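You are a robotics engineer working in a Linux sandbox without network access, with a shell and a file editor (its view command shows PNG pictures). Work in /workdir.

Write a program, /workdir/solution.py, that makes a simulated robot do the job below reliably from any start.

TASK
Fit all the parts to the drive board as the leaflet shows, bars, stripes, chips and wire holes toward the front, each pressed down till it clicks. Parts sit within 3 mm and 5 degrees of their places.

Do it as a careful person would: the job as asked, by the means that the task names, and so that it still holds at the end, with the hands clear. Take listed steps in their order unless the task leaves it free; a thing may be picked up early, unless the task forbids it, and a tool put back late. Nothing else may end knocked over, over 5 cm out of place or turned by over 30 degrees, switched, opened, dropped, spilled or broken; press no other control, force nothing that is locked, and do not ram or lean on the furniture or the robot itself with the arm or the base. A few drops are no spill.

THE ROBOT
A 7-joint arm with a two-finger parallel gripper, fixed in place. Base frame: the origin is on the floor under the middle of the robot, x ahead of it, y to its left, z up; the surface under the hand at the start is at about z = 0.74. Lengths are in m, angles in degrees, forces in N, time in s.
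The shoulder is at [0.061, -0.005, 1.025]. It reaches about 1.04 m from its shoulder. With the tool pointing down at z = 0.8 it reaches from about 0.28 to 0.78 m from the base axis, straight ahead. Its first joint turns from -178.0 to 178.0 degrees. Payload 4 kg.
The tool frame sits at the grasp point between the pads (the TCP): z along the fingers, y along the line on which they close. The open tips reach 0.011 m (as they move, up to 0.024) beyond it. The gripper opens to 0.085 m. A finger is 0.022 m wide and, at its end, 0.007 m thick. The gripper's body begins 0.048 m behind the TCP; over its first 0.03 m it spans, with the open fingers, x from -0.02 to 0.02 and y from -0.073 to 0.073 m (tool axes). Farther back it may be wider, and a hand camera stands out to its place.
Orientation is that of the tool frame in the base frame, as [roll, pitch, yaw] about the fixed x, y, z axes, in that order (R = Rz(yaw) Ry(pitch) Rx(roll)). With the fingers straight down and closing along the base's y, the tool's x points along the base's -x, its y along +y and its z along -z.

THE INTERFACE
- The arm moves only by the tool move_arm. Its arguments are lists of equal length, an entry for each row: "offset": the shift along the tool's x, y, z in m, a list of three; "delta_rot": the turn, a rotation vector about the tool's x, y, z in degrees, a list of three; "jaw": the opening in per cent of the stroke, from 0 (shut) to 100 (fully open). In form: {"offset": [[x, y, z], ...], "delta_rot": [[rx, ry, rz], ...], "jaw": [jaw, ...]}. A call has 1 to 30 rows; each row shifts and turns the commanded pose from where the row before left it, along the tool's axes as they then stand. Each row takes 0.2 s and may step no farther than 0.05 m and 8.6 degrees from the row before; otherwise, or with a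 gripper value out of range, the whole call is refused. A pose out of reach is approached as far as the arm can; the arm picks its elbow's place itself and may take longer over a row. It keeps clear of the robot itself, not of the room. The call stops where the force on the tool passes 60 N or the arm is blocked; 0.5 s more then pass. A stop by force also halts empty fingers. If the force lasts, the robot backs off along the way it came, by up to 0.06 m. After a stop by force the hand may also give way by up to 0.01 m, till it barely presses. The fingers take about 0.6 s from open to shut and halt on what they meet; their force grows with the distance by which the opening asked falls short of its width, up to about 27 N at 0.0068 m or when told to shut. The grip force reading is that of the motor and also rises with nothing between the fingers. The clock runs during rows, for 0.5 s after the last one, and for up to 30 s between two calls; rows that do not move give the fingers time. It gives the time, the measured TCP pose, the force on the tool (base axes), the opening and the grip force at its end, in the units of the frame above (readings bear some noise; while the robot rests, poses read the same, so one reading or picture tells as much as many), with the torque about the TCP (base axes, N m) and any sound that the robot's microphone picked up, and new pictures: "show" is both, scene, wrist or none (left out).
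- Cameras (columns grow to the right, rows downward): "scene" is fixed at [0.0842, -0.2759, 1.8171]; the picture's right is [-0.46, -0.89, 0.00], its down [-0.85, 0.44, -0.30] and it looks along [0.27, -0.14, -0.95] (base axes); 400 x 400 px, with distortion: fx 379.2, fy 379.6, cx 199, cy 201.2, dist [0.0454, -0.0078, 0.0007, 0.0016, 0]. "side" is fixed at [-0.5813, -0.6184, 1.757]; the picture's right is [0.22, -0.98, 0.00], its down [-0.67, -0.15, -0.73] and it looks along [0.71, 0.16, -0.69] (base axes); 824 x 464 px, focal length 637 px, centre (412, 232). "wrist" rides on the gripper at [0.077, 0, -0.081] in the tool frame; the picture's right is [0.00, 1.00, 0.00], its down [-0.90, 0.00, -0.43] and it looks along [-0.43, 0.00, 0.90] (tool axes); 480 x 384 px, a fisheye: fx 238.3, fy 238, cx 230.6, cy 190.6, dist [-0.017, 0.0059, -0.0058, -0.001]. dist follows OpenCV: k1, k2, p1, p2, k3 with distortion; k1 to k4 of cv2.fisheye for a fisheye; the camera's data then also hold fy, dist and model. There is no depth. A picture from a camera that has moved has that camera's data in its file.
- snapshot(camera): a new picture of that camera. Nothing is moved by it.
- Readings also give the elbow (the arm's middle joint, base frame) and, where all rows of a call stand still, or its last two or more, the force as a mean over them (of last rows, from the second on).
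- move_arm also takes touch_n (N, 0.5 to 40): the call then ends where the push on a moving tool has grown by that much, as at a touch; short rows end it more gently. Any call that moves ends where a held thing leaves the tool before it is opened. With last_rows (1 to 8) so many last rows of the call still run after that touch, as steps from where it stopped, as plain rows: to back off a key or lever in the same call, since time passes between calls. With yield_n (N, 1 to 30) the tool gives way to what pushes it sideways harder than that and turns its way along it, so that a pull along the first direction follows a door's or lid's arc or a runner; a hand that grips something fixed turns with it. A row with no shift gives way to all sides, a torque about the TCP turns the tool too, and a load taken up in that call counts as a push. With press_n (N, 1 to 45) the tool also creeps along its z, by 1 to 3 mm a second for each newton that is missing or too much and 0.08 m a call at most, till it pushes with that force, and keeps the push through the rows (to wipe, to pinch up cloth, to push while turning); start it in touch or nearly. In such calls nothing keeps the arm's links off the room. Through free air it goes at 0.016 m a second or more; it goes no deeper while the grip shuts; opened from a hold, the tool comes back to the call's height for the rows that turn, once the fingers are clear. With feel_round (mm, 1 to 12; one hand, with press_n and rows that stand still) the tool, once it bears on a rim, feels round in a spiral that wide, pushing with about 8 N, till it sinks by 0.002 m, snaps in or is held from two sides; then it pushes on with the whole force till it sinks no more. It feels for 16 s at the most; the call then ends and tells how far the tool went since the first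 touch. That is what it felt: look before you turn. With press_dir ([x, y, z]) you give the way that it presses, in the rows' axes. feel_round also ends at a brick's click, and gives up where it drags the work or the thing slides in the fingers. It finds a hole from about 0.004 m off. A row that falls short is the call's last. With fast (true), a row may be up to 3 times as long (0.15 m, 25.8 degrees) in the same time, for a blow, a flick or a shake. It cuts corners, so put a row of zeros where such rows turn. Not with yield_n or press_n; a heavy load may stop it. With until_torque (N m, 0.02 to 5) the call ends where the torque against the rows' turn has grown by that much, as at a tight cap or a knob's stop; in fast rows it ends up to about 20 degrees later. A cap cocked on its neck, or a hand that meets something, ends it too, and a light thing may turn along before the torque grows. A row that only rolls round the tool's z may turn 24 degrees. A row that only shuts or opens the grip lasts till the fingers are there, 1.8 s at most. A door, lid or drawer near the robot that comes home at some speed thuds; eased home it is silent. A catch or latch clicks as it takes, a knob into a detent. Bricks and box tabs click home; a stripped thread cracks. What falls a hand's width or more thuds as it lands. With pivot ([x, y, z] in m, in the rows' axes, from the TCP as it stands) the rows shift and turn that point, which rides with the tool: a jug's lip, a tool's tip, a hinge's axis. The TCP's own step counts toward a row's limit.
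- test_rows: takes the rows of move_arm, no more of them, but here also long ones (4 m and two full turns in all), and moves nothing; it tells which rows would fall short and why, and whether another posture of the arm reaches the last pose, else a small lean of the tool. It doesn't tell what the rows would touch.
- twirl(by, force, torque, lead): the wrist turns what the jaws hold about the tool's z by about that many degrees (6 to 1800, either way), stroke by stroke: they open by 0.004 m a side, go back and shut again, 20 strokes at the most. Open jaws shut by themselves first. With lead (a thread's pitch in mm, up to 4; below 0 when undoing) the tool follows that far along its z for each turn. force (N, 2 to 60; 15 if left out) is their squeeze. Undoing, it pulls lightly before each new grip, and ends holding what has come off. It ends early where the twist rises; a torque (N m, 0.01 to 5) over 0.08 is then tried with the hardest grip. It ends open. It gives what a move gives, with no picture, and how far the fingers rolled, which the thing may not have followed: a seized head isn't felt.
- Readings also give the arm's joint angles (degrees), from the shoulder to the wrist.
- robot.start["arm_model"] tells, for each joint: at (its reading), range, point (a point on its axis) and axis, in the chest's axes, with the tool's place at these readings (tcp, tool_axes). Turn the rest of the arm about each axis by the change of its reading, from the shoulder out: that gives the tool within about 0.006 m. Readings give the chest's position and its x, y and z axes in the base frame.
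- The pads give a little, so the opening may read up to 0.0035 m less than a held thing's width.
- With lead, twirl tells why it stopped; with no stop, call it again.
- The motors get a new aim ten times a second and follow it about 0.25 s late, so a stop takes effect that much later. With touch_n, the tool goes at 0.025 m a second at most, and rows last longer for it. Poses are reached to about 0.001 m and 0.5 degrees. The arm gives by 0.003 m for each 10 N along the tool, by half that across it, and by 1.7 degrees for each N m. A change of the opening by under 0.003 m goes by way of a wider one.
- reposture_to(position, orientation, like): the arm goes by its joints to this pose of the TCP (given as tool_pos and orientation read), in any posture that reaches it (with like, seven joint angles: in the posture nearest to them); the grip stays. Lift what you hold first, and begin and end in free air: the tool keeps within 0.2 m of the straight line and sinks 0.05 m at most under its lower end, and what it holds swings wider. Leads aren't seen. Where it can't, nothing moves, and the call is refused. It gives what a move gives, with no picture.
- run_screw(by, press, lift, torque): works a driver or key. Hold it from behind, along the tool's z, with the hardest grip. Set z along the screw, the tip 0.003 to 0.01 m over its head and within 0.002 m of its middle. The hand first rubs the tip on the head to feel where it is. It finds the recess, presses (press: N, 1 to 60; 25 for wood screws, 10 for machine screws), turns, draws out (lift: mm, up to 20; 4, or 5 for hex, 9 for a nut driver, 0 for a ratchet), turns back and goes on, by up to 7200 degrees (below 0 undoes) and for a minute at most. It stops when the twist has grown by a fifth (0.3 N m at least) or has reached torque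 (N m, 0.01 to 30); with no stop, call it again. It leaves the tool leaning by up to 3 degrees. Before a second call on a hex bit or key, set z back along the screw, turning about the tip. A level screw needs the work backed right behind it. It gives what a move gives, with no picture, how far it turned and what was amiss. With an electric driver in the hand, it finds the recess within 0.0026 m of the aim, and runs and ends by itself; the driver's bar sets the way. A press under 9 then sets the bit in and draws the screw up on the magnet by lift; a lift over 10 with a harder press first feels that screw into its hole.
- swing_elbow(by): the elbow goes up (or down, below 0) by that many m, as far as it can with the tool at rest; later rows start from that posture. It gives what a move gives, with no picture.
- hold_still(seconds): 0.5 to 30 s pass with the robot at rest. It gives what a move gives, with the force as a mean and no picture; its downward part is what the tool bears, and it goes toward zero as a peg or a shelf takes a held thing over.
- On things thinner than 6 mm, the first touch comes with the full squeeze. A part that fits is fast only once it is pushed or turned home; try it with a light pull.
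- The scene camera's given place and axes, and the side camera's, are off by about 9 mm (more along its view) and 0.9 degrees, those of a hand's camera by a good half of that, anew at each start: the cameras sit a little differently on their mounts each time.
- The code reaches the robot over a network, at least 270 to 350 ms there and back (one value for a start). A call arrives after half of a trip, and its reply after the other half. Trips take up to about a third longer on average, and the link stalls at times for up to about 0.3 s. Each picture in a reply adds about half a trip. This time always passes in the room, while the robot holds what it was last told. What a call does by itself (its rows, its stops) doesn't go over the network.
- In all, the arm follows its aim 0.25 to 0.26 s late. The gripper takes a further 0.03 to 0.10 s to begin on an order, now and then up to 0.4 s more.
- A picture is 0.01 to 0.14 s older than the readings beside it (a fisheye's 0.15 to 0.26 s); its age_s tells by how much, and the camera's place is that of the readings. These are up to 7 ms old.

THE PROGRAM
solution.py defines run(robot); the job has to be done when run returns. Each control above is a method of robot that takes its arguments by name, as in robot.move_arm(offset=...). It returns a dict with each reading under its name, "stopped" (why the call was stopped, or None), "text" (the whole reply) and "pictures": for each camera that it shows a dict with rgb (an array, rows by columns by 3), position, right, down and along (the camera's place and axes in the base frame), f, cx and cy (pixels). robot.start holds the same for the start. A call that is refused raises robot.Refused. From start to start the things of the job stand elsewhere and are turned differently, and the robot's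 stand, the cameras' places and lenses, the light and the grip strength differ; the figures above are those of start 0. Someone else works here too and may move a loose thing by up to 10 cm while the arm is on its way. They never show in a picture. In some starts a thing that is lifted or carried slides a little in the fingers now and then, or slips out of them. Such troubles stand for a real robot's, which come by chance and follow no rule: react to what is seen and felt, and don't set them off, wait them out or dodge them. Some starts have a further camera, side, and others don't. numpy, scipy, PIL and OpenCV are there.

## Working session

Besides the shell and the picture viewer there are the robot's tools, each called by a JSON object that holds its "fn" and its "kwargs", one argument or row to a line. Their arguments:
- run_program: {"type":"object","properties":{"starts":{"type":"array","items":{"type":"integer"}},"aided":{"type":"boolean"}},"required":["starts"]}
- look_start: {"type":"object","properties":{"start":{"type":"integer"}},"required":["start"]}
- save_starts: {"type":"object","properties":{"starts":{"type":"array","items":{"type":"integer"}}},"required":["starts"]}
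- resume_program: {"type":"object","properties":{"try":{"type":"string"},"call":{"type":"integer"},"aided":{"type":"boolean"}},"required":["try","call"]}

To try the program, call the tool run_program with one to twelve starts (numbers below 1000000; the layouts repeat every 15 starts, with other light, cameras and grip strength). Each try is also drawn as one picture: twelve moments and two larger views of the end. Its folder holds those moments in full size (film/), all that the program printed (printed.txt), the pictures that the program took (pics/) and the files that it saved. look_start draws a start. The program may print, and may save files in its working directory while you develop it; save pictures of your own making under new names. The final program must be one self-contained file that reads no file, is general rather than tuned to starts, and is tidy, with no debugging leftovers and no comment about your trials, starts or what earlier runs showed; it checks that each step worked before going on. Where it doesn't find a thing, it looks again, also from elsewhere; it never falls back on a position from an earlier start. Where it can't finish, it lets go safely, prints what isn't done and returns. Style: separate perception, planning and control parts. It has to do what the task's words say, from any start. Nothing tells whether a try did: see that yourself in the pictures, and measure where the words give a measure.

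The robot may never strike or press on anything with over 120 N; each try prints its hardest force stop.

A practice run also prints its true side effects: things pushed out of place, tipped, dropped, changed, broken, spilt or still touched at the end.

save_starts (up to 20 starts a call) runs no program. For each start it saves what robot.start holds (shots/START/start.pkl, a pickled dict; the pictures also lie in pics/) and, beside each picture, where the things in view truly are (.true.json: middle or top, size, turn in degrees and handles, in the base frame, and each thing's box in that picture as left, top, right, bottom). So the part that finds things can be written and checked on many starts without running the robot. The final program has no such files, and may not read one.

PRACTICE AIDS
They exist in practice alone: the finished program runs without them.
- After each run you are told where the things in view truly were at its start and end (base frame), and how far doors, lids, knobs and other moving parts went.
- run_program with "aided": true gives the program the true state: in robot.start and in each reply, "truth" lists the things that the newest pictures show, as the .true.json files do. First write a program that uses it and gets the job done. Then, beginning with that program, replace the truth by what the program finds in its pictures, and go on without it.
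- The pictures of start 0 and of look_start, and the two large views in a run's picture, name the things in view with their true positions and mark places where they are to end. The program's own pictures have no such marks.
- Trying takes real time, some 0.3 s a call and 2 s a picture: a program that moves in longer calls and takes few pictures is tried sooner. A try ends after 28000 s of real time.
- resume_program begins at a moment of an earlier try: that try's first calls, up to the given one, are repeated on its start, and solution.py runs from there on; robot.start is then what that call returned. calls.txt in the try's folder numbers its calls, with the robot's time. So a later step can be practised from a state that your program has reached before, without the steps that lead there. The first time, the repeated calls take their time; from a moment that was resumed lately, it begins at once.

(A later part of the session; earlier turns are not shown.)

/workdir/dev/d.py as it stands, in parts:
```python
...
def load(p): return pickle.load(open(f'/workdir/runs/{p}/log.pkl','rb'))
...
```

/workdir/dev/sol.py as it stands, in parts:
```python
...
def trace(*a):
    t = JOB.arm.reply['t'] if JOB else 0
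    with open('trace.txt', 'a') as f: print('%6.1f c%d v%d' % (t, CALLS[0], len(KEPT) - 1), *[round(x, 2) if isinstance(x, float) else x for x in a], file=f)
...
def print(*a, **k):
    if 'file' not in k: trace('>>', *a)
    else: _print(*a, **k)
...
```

View /workdir/v/a.png

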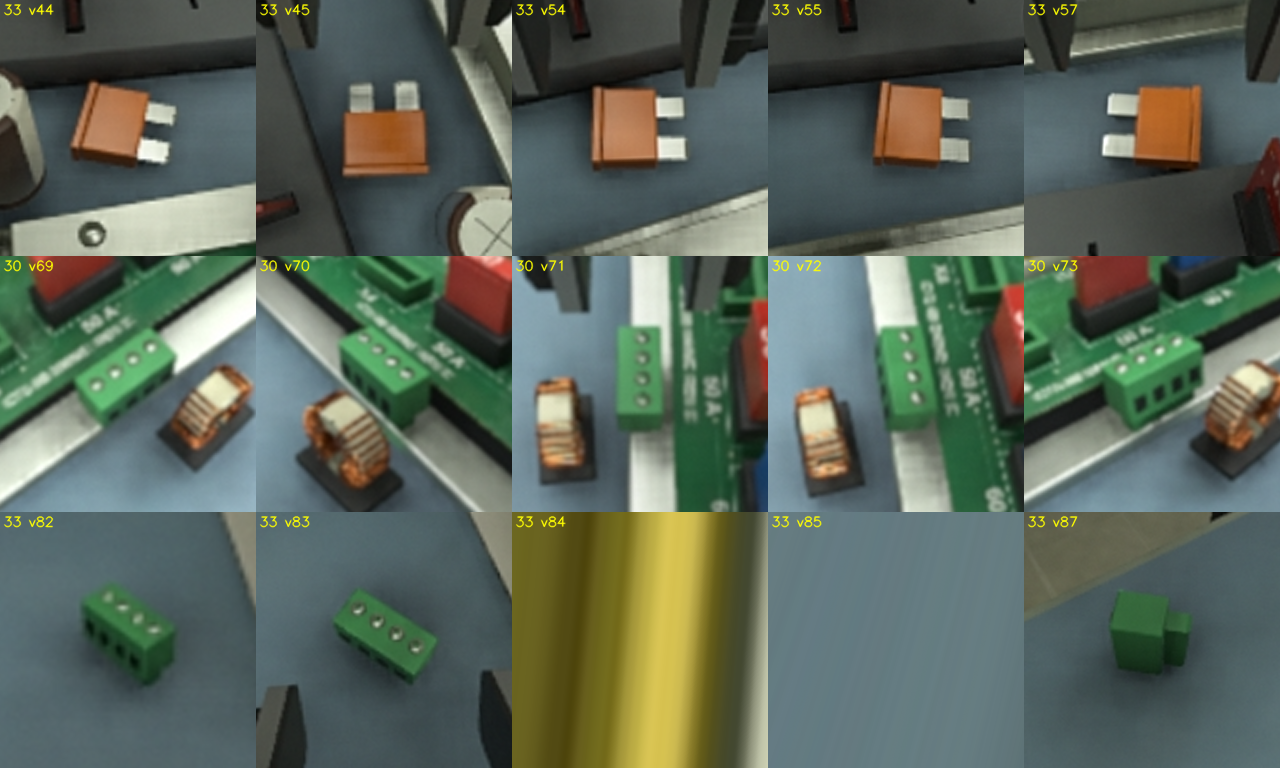

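```bash
cd /workdir; t() { awk -v a=$2 -v b=$3 '$1>=a && $1<=b' runs/022_start$1/trace.txt | cut -c1-260; echo; }; t 43 125 240; t 39 315 410; t 39 915 945; t 39 1195 1210; t 39 1785 1806; t 41 475 495; t 33 1150 1168
```

```text
 137.1 c67 v15 see film capacitor 1 at [-350. -117.    7.] tilt 90 flat col 0.78 edge 0.79 top 372 front inf moved [-0.2  0.6 -1.4][0.2 2.3 1.2]
 144.4 c71 v16 see film capacitor 2 at [-350. -117.    7.] tilt 90 flat col 0.84 edge 0.79 top 717 front inf moved [ 0.1  0.1 -0.2][-0.   0.  -0.1]
 144.4 c71 v16 plan film capacitor x w32 lean 53>-38 gaps 2.0 4.0 cost 7.0 FINAL
 144.4 c77 v16 unwind [ 26.7  48.1 -22.5  90.   25.1  56.4   7.5] would fall short: row 13, 14, 15, 16, 17 (row 13: joint 6, 7 at its end (1 is at the shoulder); short by 0.004 m and 8.0 degrees; another posture of the arm rea
 160.8 c87 v16 >> Setback: the arm finds no way to its goal.
 170.2 c91 v17 see film capacitor 1 at [-350. -117.    7.] tilt 90 flat col 0.89 edge 0.76 top 268 front inf moved [-0.   0.6  0.2][ 0.  -0.   0.4]
 181.4 c96 v18 see film capacitor 2 at [-350. -116.    8.] tilt 90 flat col 0.87 edge 0.72 top 660 front inf moved [ 0.3 -0.1  0.1][-0.   0.  -0.1]
 181.4 c96 v18 plan film capacitor x w32 lean -53>38 gaps 2.5 4.0 cost 7.0 FINAL
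 181.4 c102 v18 unwind [ 22.5  46.8 -32.3  98.4  44.2  50.8  48.8] would fall short: row 11, 12, 13, 14, 15, 16, 17, 18, 19, 20, 21, 22, 23, 24, 25 (row 11: joint 6, 7 at its end (1 is at the shoulder); short by 0.002 m and 5.0
 191.8 c112 v18 >> Setback: the arm finds no way to its goal.
 201.1 c116 v19 see film capacitor 1 at [-350. -116.    7.] tilt 90 flat col 0.89 edge 0.76 top 357 front inf moved [ 0.2 -0.2 -0.1][ 0.  -0.   0.2]
 208.4 c120 v20 see film capacitor 2 at [-350. -117.    7.] tilt 90 flat col 0.79 edge 0.74 top 674 front inf moved [-0.4 -0.1 -0.1][-0.   0.  -0.7]
 208.4 c120 v20 plan film capacitor x w32 lean -0>0 gaps 6.0 6.0 cost 7.0 
 218.4 c125 v21 see film capacitor 3 at [-350. -117.    7.] tilt 90 flat col 0.80 edge 0.77 top 879 front inf moved [ 0.1 -0.  -0. ][ 0.  -0.   0.2]
 224.8 c129 v21 grasp False [ 0.1  0.6 -1.6][-0.1 -0.  -0. ] [-0.5  1.3  1.3]
 226.6 c130 v21 closed 31.7 32.0 [ 0.6 -0.3  2. ] 28.1
 229.5 c132 v21 lifted 31.7 [-0.   0.  -0.3] []
 236.4 c137 v22 held 0.73 [0.3 0.6 0.1][-0.  -0.6 -0. ]

 315.5 c163 v29 left [0.2 0.7 0.5] True
 316.5 c164 v30 confirm at [60. -0. 44.] tilt 6 col 0.91 edge 0.62 top 120 front inf moved [-0.3  1.6  1.7][ 5.4 -2.4  1.6]
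 316.5 c164 v30 ===== 2 red fuse cpu 87 rss 233
 324.8 c169 v31 see red fuse 1 at [ 368. -171.    4.] tilt 90 flat col 0.82 edge 0.78 top 2690 front inf moved [ 0.6  0.6 -0.3][-0.   0.   0.1]
 332.0 c173 v32 see red fuse 2 at [ 368. -171.    4.] tilt 90 flat col 0.79 edge 0.76 top 4889 front inf moved [-0.2 -0.  -0.1][ 0.  -0.   0.1]
 332.0 c173 v32 plan red fuse x w28 lean 60>-30 gaps 6.0 6.0 cost 4.5 FINAL
 332.0 c179 v32 unwind [-44.8  51.1   9.7  80.8 -24.9  64.5 -35.1] would fall short: row 19, 20, 21, 22, 23, 24 (row 19: joint 6, 7 at its end (1 is at the shoulder); short by 0.003 m and 7.0 degrees; another posture of the arm
 345.4 c189 v32 >> Setback: the arm finds no way to its goal.
 353.5 c193 v33 see red fuse 1 at [ 368. -172.    4.] tilt 90 flat col 0.79 edge 0.79 top 2154 front inf moved [-0.2  0.1  0.1][-0.   0.   0.9]
 359.0 c197 v34 see red fuse 2 at [ 368. -172.    4.] tilt 90 flat col 0.75 edge 0.77 top 3758 front inf moved [0.  0.  0.1][ 0.  -0.  -0.1]
 359.0 c197 v34 plan red fuse x w28 lean 60>-30 gaps 6.0 6.0 cost 7.6 FINAL
 367.7 c202 v35 see red fuse 3 at [ 368. -172.    4.] tilt 90 flat col 0.75 edge 0.78 top 5331 front inf moved [-0.  -0.1  0. ][-0.   0.  -0.2]
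 374.4 c206 v35 grasp False [-0.   0.  -0.2][0.  0.1 0.3] [ 0.3  0.1 -0.2]
 376.0 c207 v35 closed 28.0 28.0 [ 0.3 -0.   0.1] 24.8
 378.9 c209 v35 lifted 28.0 [-0. -0. -0.] []
 384.6 c212 v35 lost stopped in row 16: the held thing left the tool; the commanded pose is now the measured one [ 0.4 -0.1  0.8] 0.3
 404.8 c225 v38 parts 17 of 17 sought ['red fuse']
 404.8 c225 v38 >> Setback: the red fuse slipped out of the fingers.

 919.4 c508 v81 see 4-way connector 2 at [-265. -132.   13.] tilt 0 flat col 0.71 edge 0.67 top 4920 front 654 moved [-0.5  0.1  0.6][ 0. -0. -0.]
 919.4 c508 v81 plan 4-way connector y w15 lean 0>-0 gaps 6.0 6.0 cost 0.7 FINAL
 927.8 c513 v82 see 4-way connector 3 at [-265. -132.   13.] tilt 0 flat col 0.71 edge 0.70 top 6167 front 652 moved [ 0. -0. -0.][-0.   0.  -0.2]
 934.8 c517 v82 grasp False [ 0.1 -0.1 -0.1][-0.1 -0.1  0.1] [ 0.7 -1.  -0.2]
 936.4 c518 v82 closed 14.9 15.0 [0.2 0.1 0.4] 24.8
 939.2 c520 v82 lifted 14.9 [-0.   0.1 -0.4] []
 943.8 c523 v82 lost stopped in row 11: the held thing left the tool; the commanded pose is now the measured one [0.5 0.1 0.8] 0.3

1197.9 c668 v107 see relay 5 at [185.   6.  11.] tilt 90 flat col 0.69 edge 0.77 top 1271 front 20 moved [-0.  -0.2 -0. ][-21.5 178.7   0. ]
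1197.9 c668 v107 plan relay x w22 lean -0>0 gaps 6.0 6.0 cost 7.4 
1207.7 c673 v108 see relay 6 at [185.   6.  11.] tilt 90 flat col 0.74 edge 0.72 top 1637 front 213 moved [-0.   0.   0.1][  22.3 -178.6   -0. ]
1207.7 c673 v108 >> Setback: the relay lies otherwise than it seemed.

1791.5 c986 v154 grasp False [-0.2  0.3 -0.2][0.2 0.  0.1] [0.2 0.8 0.9]
1793.1 c987 v154 closed 24.9 24.0 [ 0.  -0.1 -0.1] 24.5
1795.9 c989 v154 lifted 24.9 [-0.1 -0.2 -0.4] []
1805.4 c993 v154 lost stopped in row 1: the held thing left the tool; the commanded pose is now the measured one [0.6 0.4 0.8] 0.0

 476.5 c256 v41 see red fuse 3 at [167. -29.   9.] tilt 87 col 0.72 edge 0.72 top 2594 front inf moved [-0.  -0.1  0.2][0.2 0.7 0.2]
 482.9 c260 v41 grasp False [ 0.7 -0.   0.4][-0.1 -0.2  0.2] [ 0.2 -0.9  0.1]
 484.6 c261 v41 closed 22.2 23.0 [-0.2 -0.   0.1] 23.4
 487.4 c263 v41 lifted 22.2 [-0.  -0.  -0.1] []
 492.7 c266 v41 lost stopped in row 14: the held thing left the tool; the commanded pose is now the measured one [ 0.1 -0.3  0.8] 0.0

1152.6 c618 v96 see relay 3 at [ -93. -118.   16.] tilt 0 flat col 0.55 edge 0.64 top 7239 front 1126 moved [ 0.1 -0.1  0. ][ 0.  -0.  -0.3]
1159.1 c622 v96 grasp False [-0.2  1.1  0.9][-0.1 -0.   0.1] [ 0.  -0.7  0.3]
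1160.7 c623 v96 closed 21.8 22.0 [0.  0.2 1.1] 35.1
1163.5 c625 v96 lifted 21.8 [ 0.  -0.3 -0.3] []
1167.8 c628 v96 lost stopped in row 9: the held thing left the tool; the commanded pose is now the measured one [ 0.4 -0.2  0.8] 0.0
```

```bash
cd /workdir; t() { awk -v a=$2 -v b=$3 '$1>=a && $1<=b' runs/022_start$1/trace.txt | cut -c1-190; echo; }; t 41 1850 2040; t 36 310 375; t 30 1735 1815
```

```text
1858.2 c986 v148 see round capacitor 3 at [-188. -127.   24.] tilt 0 flat col 0.63 edge 0.71 top 17709 front 6359 moved [-0.1  0.   0. ][-0.   0.  -0.4]
1866.5 c990 v148 grasp False [-0.4  0.6 -0.3][-0.2 -0.1 -0.1] [ 0.6 -0.1 -0.3]
1868.2 c991 v148 closed 24.9 24.0 [ 0.1 -0.1  0. ] 24.0
1871.0 c993 v148 lifted 24.9 [ 0.1  0.3 -0.2] []
1880.2 c998 v149 held 0.69 [-1.6  1.2  0.1][ 0.  -0.1  0.1]
1880.2 c998 v149 board seen [-0.1 -0.1  0.6][-0.  -0.1 -0.3]
1884.7 c1001 v149 down True [-0.5 -1.1  7.7][ 0.  -0.2  0.2] [-1.2 -0.2  0.1] False
1892.4 c1002 v149 pressed 3: it sank and bears again, or is h [0.  1.1 7.5] [-1.8  0.7  7.2] False ['the tool went since the first touch: [0.0006, 0.0023, 0.0001]']
1899.2 c1008 v150 held 0.58 [ 1.4  0.1 -0.1][ 6.1 -0.7  8.4]
1899.2 c1008 v150 board seen [-0.2  0.   0.4][-0.  -0.1 -0.3]
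1904.1 c1011 v150 down True [ 0.5 -0.6  6.7][ 0.5  0.3 -0.2] [-1.4  2.3 -0.1] False
1921.5 c1012 v150 pressed  [3.1 1.6 0.8] [-1.1  0.6  7. ] False ['the tool went since the first touch: [0.0026, 0.0021, -0.0049]']
1923.0 c1013 v150 press [ 428.4 -505.7  808.5] [-12.7  -5.5  17.3] False
1925.7 c1015 v150 press [ 428.4 -505.8  808.5] [-10.9  -3.2  21.3] False
1928.4 c1017 v150 press [ 428.3 -505.8  808.3] [-8.9 -2.5 21.6] False
1931.2 c1019 v150 press [ 428.2 -505.8  808.3] [-7.8 -2.1 21.8] False
1947.6 c1033 v151 held 0.52 [ 0.3 -0.2 -0.3][ 0.6 -0.9  0.9]
1947.6 c1033 v151 board seen [-0.2  0.7  0.1][ 0.  -0.1  0.1]
1952.5 c1036 v151 down True [-0.9 -0.1  7. ][ 0.1  0.  -0. ] [-1.1  0.6  0.4] False
1961.5 c1037 v151 pressed  [8.9 6.9 6. ] [1.  0.8 7.3] False ['the tool went since the first touch: [0.01, 0.0073, -0.0009]']
1968.5 c1043 v151 >> Setback: the round capacitor does not go into its socket.
1979.0 c1049 v151 put True [ 0.9 -0.4  1.4] [-0.2  0.2  0.3]
1989.6 c1057 v152 see round capacitor 1 at [-350.  -35.   35.] tilt 0 flat col 0.63 edge 0.70 top 3597 front 554 moved [-2.8  0.3 -1.4][-0.2 -0.2  0.6]
1997.6 c1061 v153 see round capacitor 2 at [-350.  -35.   35.] tilt 0 flat col 0.61 edge 0.71 top 7745 front 1381 moved [-0.1  0.2  0.3][-0.   0.  -1.4]
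1997.6 c1061 v153 plan round capacitor x w24 lean -0>-0 gaps 6.0 6.0 cost 0.8 FINAL
2008.1 c1066 v154 see round capacitor 3 at [-350.  -35.   35.] tilt 0 flat col 0.61 edge 0.66 top 10709 front 1778 moved [ 0.  -0.1 -0.1][ 0.  -0.   0.6]
2016.5 c1070 v154 grasp False [ 0.4 -0.3 -0.4][ 0.1  0.1 -0.1] [ 0.   0.2 -0.2]
2018.2 c1071 v154 closed 24.7 24.0 [0.3 0.6 0.5] 23.9
2021.0 c1073 v154 lifted 24.7 [-0.1 -0.1 -0.4] []
2029.2 c1078 v155 held 0.44 [-1.1  1.6 -0.2][ 0.4 -0.1  0.2]
2029.2 c1078 v155 board seen [-0.3 -0.1  0.7][-0.  -0.1 -0.3]
2034.9 c1081 v155 down True [0.3 0.7 5.4][-0.1  0.1  0.2] [-0.5 -0.1  1. ] False
2037.9 c1082 v155 sound heard: snap
2037.9 c1082 v155 pressed 3: it sank and bears again, or is h [ 0.4  1.1 -0.3] [-0.3  2.3  6.9] True ['the tool went since the first touch: [0.0, 0.0003, -0.005]', 'heard: snap']
2037.9 c1082 v155 press [ 426.3 -507.6  808.5] [-0.3  2.3  6.9] True

 311.4 c164 v28 see film capacitor 1 at [ 405. -210.    7.] tilt 90 flat col 0.90 edge 0.54 top 235 front inf moved [-0.5 -0.1 -0. ][-0.1  0.4  0.6]
 319.3 c168 v29 see film capacitor 2 at [ 406. -210.    7.] tilt 90 flat col 0.85 edge 0.64 top 497 front inf moved [-0.1 -0.  -0. ][-0.   0.  -0.2]
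 319.3 c168 v29 plan film capacitor x w32 lean -45>45 gaps 6.0 2.5 cost 4.9 FINAL
 328.8 c173 v30 see film capacitor 3 at [ 406. -210.    7.] tilt 90 flat col 0.82 edge 0.63 top 736 front inf moved [-0.   0.  -0.1][ 0.  -0.   0.1]
 335.1 c177 v30 grasp False [ 0.6  0.3 -0.4][-0.   0.1  0.1] [-0.8  0.5 -0.1]
 336.8 c178 v30 closed 32.0 32.0 [-0.1 -0.2  0.2] 20.9
 339.8 c180 v30 lifted 32.0 [ 0.1  0.2 -0.2] []
 349.5 c185 v31 held 0.49 [-6.6 -0.3  0.1][0. 1. 0.]
 349.5 c185 v31 board seen [-0.3  0.2  0.5][0.2 0.1 0. ]
 349.5 c185 v31 >> Setback: the film capacitor has slid too far in the fingers.
 360.6 c191 v31 put True [-0.2  0.1 -0.5] [ 0.1 -1.2 -0.8]
 371.7 c199 v32 see film capacitor 1 at [ 391. -204.    8.] tilt 90 flat col 0.88 edge 0.58 top 262 front inf moved [17.6  6.  -7.5][-23.8  87.1   0.4]

1743.2 c954 v138 held 0.67 [ 0.2 -0.5 -1.1][-0.   0.4 -0. ]
1743.2 c954 v138 board seen [-1.   0.1 -0.2][-0.   0.2  0.1]
1748.0 c957 v138 down True [ 0.3 -0.4  9.4][-0.1 -0.3  0. ] [ 0.5  0.4 -2.5] False
1757.2 c958 v138 pressed 3: it sank and bears again, or is h [-0.4  0.8  1.9] [-0.3  0.8  5.8] False ['the tool went since the first touch: [-0.001, 0.0013, -0.005]']
1758.7 c959 v138 press [ 523.8 -393.5  806. ] [-4.2  3.6 13.7] False
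1761.1 c961 v138 press [ 523.8 -393.5  805.9] [-5.6  3.7 20.1] False
1763.5 c963 v138 press [ 523.7 -393.5  805.8] [-2.1  2.4 20. ] False
1766.1 c965 v138 press [ 523.7 -393.5  805.8] [-2.1  2.7 20.1] False
1779.7 c975 v138 left [0.  0.8 0.5] False
1779.7 c975 v138 >> Setback: the transformer has not clicked.
1787.6 c980 v139 see transformer 1 at [-102.   49.   48.] tilt 3 col 0.32 edge 0.82 top 13691 front 862 moved [-0.   0.4  0.5][0.8 0.2 0. ]
1799.8 c985 v140 see transformer 2 at [-102.   49.   48.] tilt 4 col 0.51 edge 0.77 top 27409 front 1234 moved [ 0.2  0.  -0.6][-0.7 -0.1  0.1]
1812.8 c991 v140 sound heard: snap
1812.8 c991 v140 press [ 530.6 -400.1  830.6] [ 0.7  0.3 -0.1] True
1812.8 c991 v140 home [ 0.4 -1.4  1.4] [ 0.7  0.3 -0.1] True
```

```bash
cd /workdir; awk '$1>=72 && $1<=87' runs/022_start43/replies.txt | sed 's/force: [^|]*| //g; s/wrist_torque[^|]*| //; s/grip[^|]*| //g' | cut -c1-330; awk '$1>=180 && $1<=189' runs/022_start39/replies.txt | sed 's/force: [^|]*| //g; s/wrist_torque[^|]*| //; s/grip[^|]*| //g' | cut -c1-330; python3 -c "
import pickle;print(pickle.load(open('shots/13/start.pkl','rb'))['arm_model']['range'])"
```

```text
72 test_rows {'offset': 16, 'delta_rot': 16, 'jaw': 16} would fall short: row 13, 14, 15 (row 13: joint 6 at its end (1 is at the shoulder); short by 0.013 m and 4.0 degrees; another posture of the arm reaches the last pose)
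73 test_rows {'offset': 16, 'delta_rot': 16, 'jaw': 16} would fall short: row 13, 14, 15 (row 13: joint 6 at its end (1 is at the shoulder); short by 0.007 m and 4.0 degrees; another posture of the arm reaches the last pose)
74 test_rows {'offset': 16, 'delta_rot': 16, 'jaw': 16} would fall short: row 13, 14, 15 (row 13: joint 6 at its end (1 is at the shoulder); short by 0.006 m and 12.0 degrees; another posture of the arm reaches the last pose)
75 test_rows {'offset': 17, 'delta_rot': 17, 'jaw': 17} would fall short: row 14, 15, 16, 17 (row 14: joint 6, 7 at its end (1 is at the shoulder); short by 0.043 m and 14.0 degrees; another posture of the arm reaches the last pose)
76 test_rows {'offset': 17, 'delta_rot': 17, 'jaw': 17} would fall short: row 13, 14, 15, 16, 17 (row 13: joint 6, 7 at its end (1 is at the shoulder); short by 0.004 m and 2.0 degrees; another posture of the arm reaches the last pose)
77 test_rows {'offset': 17, 'delta_rot': 17, 'jaw': 17} would fall short: row 13, 14, 15, 16, 17 (row 13: joint 6, 7 at its end (1 is at the shoulder); short by 0.004 m and 8.0 degrees; another posture of the arm reaches the last pose)
78 test_rows {'offset': 13, 'delta_rot': 13, 'jaw': 13} every row is in reach
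79 move_arm {'offset': 11, 'delta_rot': 11, 'jaw': 11} t: 150.7 | tool_pos: [0.3584, 0.2214, 1.0088] | orientation: [179.8, 10.0, 67.2] | gripper_joint angles: [19.0, 19.9, -29.2, 93.0, 13.3, 79.2, 16.1]
80 move_arm {'offset': 1, 'delta_rot': 1, 'jaw': 1} t: 151.7 | tool_pos: [0.3585, 0.2216, 1.0086] | orientation: [179.8, 10.0, 67.2] | mean gripper_joint angles: [19.0, 20.0, -29.2, 93.0, 13.3, 79.3, 16.1]
81 reposture_to {'position': [0.2633825580962613, 0.09448694843605113, 1.01], 'orientation': [179.99988210807422, -52.50008844951468, -101.85728662972939], 'like': [79.81592133720028, 30.213448538385137, 38.911020700943396, 105.2103647860049, 12.728962993038834, 93.2022201444596, -143.72342510879855]} t: 160.8 | tool_pos: [0.263
82 test_rows {'offset': 21, 'delta_rot': 21, 'jaw': 21} would fall short: row 18 (row 18: joint 6 at its end (1 is at the shoulder); short by 0.02 m and 0.0 degrees; another posture of the arm reaches the last pose)
83 test_rows {'offset': 17, 'delta_rot': 17, 'jaw': 17} would fall short: row 14 (row 14: joint 6 at its end (1 is at the shoulder); short by 0.026 m and 0.0 degrees; another posture of the arm reaches the last pose)
84 test_rows {'offset': 15, 'delta_rot': 15, 'jaw': 15} would fall short: row 13, 14 (row 13: joint 6 at its end (1 is at the shoulder); short by 0.021 m and 0.0 degrees; another posture of the arm reaches the last pose)
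85 test_rows {'offset': 20, 'delta_rot': 20, 'jaw': 20} would fall short: row 17, 18, 19, 20 (row 17: joint 6, 7 at its end (1 is at the shoulder); short by 0.046 m and 18.0 degrees; another posture of the arm reaches the last pose)
86 test_rows {'offset': 20, 'delta_rot': 20, 'jaw': 20} would fall short: row 17, 18, 19, 20 (row 17: joint 6, 7 at its end (1 is at the shoulder); short by 0.038 m and 22.0 degrees; another posture of the arm reaches the last pose)
87 test_rows {'offset': 20, 'delta_rot': 20, 'jaw': 20} would fall short: row 16, 17, 18, 19, 20 (row 16: joint 6, 7 at its end (1 is at the shoulder); short by 0.007 m and 6.0 degrees; another posture of the arm reaches the last pose)
180 test_rows {'offset': 13, 'delta_rot': 13, 'jaw': 13} every row is in reach
181 move_arm {'offset': 11, 'delta_rot': 11, 'jaw': 11} t: 338.1 | tool_pos: [0.3503, -0.2191, 1.0109] | orientation: [179.9, 19.8, -100.9] | gripper_joint angles: [-40.7, 18.2, 12.7, 95.1, -18.6, 81.5, -42.5]
182 move_arm {'offset': 1, 'delta_rot': 1, 'jaw': 1} t: 339.1 | tool_pos: [0.3505, -0.2194, 1.0107] | orientation: [179.9, 19.8, -100.9] | mean gripper_joint angles: [-40.7, 18.2, 12.7, 95.0, -18.6, 81.5, -42.5]
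183 reposture_to {'position': [0.2052449720218229, -0.21274930641333578, 1.01], 'orientation': [179.99996877817875, -59.99995352344384, -161.70244811624494], 'like': [-4.263931926492887, 30.080805299586018, 19.187458142042715, 107.57979336475483, 27.341252856589904, 92.38309863076739, -147.95248558268958]} t: 345.4 | tool_pos: [
184 test_rows {'offset': 17, 'delta_rot': 17, 'jaw': 17} would fall short: row 16 (row 16: joint 6 at its end (1 is at the shoulder); short by 0.011 m and 2.0 degrees; another posture of the arm reaches the last pose)
185 test_rows {'offset': 21, 'delta_rot': 21, 'jaw': 21} would fall short: row 18 (row 18: joint 6 at its end (1 is at the shoulder); short by 0.007 m and 0.0 degrees; another posture of the arm reaches the last pose)
186 test_rows {'offset': 15, 'delta_rot': 15, 'jaw': 15} would fall short: row 13, 14 (row 13: joint 6 at its end (1 is at the shoulder); short by 0.007 m and 0.0 degrees; another posture of the arm reaches the last pose)
187 test_rows {'offset': 20, 'delta_rot': 20, 'jaw': 20} would fall short: row 16, 17, 18, 19, 20 (row 16: joint 6, 7 at its end (1 is at the shoulder); short by 0.004 m and 2.0 degrees; another posture of the arm reaches the last pose)
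188 test_rows {'offset': 20, 'delta_rot': 20, 'jaw': 20} would fall short: row 16, 17, 18, 19, 20 (row 16: joint 6, 7 at its end (1 is at the shoulder); short by 0.01 m and 6.0 degrees; another posture of the arm reaches the last pose)
189 test_rows {'offset': 20, 'delta_rot': 20, 'jaw': 20} would fall short: row 16, 17, 18, 19, 20 (row 16: joint 6, 7 at its end (1 is at the shoulder); short by 0.013 m and 12.0 degrees; another posture of the arm reaches the last pose)
[[-175.0, 175.0], [-126.0, 126.0], [-175.0, 175.0], [2.0, 145.0], [-175.0, 175.0], [-117.0, 117.0], [-175.0, 175.0]]
```

```bash
cd /workdir; grep -l REFUSED runs/0{18,22}_*/replies.txt; grep -h REFUSED runs/0{18,22}_*/replies.txt | cut -c1-200 | head; python3 - <<'EOF'
import glob,re,collections
tot=collections.Counter(); bad=[]
for f in sorted(glob.glob('runs/022_*/trace.txt')):
    L=open(f).read().splitlines(); name=None
    for i,l in enumerate(L):
        if '=====' in l: name=' '.join(l.split('cpu')[0].split()[5:])
        if ' down ' in l:
            nxt=[m for m in L[i:i+4] if ' pressed ' in m]
            ok='True' in l.split()[-1] or (nxt and 'snap' in nxt[0])
            tot[name,bool(ok)]+=1
            if not ok:
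                h=[m for m in L[i-3:i] if ' held ' in m][0]
                bad.append((f[14:-10],name,h.split(' ',1)[1].split(' ',1)[1] if 0 else h[12:],re.sub(r'3: it sank.*?h \[','[',nxt[0])[20:75], 'then '+('click' if any('snap' in m for m in L[i+2:i+8] if 'sound' in m) else '-')))
print(sum(v for k,v in tot.items() if k[1]),len(bad))
for b in bad: print(*b)
EOF
grep -h " lag \| rise \|swing refused" runs/022_*/trace.txt | wc -l;  grep -c " unwind " runs/022_*/trace.txt | cut -d: -f2 | tr '\n' ' '; grep -h " grasp True" runs/022_*/trace.txt | cut -c1-100
```

```text
189 6
102 purple card v128 held 0.49 [-0.2 -0.9 -0. ][-0.1  0.   0.1] ssed [5.5 1.8 0.5] [-0.8 -0.1  8.2] False ['the tool we then click
30 transformer v138 held 0.67 [ 0.2 -0.5 -1.1][-0.   0.4 -0. ] ssed [-0.4  0.8  1.9] [-0.3  0.8  5.8] False ['the tool then -
41 purple card v122 held 0.45 [ 0.8 -0.8  0. ][ 0.  -0.  -0.4] ssed [ 0.6 -5.1  0.2] [-0.5  0.5  7.8] False ['the tool then click
41 round capacitor v149 held 0.69 [-1.6  1.2  0.1][ 0.  -0.1  0.1] essed [0.  1.1 7.5] [-1.8  0.7  7.2] False ['the tool w then -
41 round capacitor  v150 held 0.58 [ 1.4  0.1 -0.1][ 6.1 -0.7  8.4] essed  [3.1 1.6 0.8] [-1.1  0.6  7. ] False ['the tool  then -
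41 round capacitor  v151 held 0.52 [ 0.3 -0.2 -0.3][ 0.6 -0.9  0.9] essed  [8.9 6.9 6. ] [1.  0.8 7.3] False ['the tool wen then -
0
1 2 2 2 3 0 3 4 1 2  527.5 c288 v45 grasp True [-0.3 -1.  -0.7][-0.1 -0.   0.1] [ 1.4 -0.3  0.3]
```

```bash
cd /workdir; wc -l dev/src/*.py; cat dev/build.sh dev/mk.sh dev/ed.py dev/x4.py
```

```text
    21 dev/src/00_head.py
   242 dev/src/10_geometry.py
   228 dev/src/20_catalogue.py
   149 dev/src/30_views.py
   127 dev/src/35_board.py
   106 dev/src/40_colour.py
   128 dev/src/45_furniture.py
   443 dev/src/50_parts.py
    58 dev/src/55_scene.py
   109 dev/src/60_kinematics.py
   308 dev/src/70_grasps.py
    54 dev/src/75_routes.py
   159 dev/src/80_arm.py
   537 dev/src/85_job.py
  2669 total
#!/bin/sh
cd /workdir; cat dev/src/*.py dev/devlib.py > dev/sol.py.$$; mv dev/sol.py.$$ dev/sol.py
#!/bin/sh
cd /workdir; sh dev/build.sh; cat dev/sol.py "$@" > solution.py
def sub(f,a,b):
    f='/workdir/dev/src/'+f; s=open(f).read(); assert s.count(a)>=1,(f,a); open(f,'w').write(s.replace(a,b))
def cut(f,a,b,new):
    "replace from the start of a up to (not including) b"
    f='/workdir/dev/src/'+f; s=open(f).read(); i=s.index(a); j=s.index(b,i+1) if b else len(s); open(f,'w').write(s[:i]+new+s[j:])

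CAP = 3400
def run(robot):
    global JOB
    JOB = job = Job(Counted(robot))
    job.survey()
    carry_on(job)

def carry_on(job):
    import traceback, resource
    skipped = []; advance = job.advance
    def capped(seat):
        if job.arm.reply['t'] > CAP: raise DeadEnd('time cap')
        try: advance(seat)
        except (Setback, DeadEnd): raise
        except Exception: trace('CRASH', traceback.format_exc(limit=-4)); raise Setback('crash')
    job.advance = capped
    for _ in range(40):
        for seat in [s for s in job.scene.empty_seats() if s not in skipped][:1]:
            n = LEAFLET_ORDER.index(seat)
            save_state(job, 'state%02d.pkl' % n)
            trace('=====', n, seat.kind.name, 'cpu %.0f rss %d' % (time.process_time(), resource.getrusage(0).ru_maxrss / 1024))
            try: job.fit(seat)
            except DeadEnd as e: trace('NOT DONE', e); skipped.append(seat)
            job.heed_pops()
    save_state(job, 'state19.pkl'); trace('===== end')
    job.finish()
    for x in (-0.07, 0.07):
        job.look_at(carry(job.scene.board, (x, -0.01, 0.05)), 0.17)
    job.finish()
    _print('fitted', len(job.scene.fitted))
```

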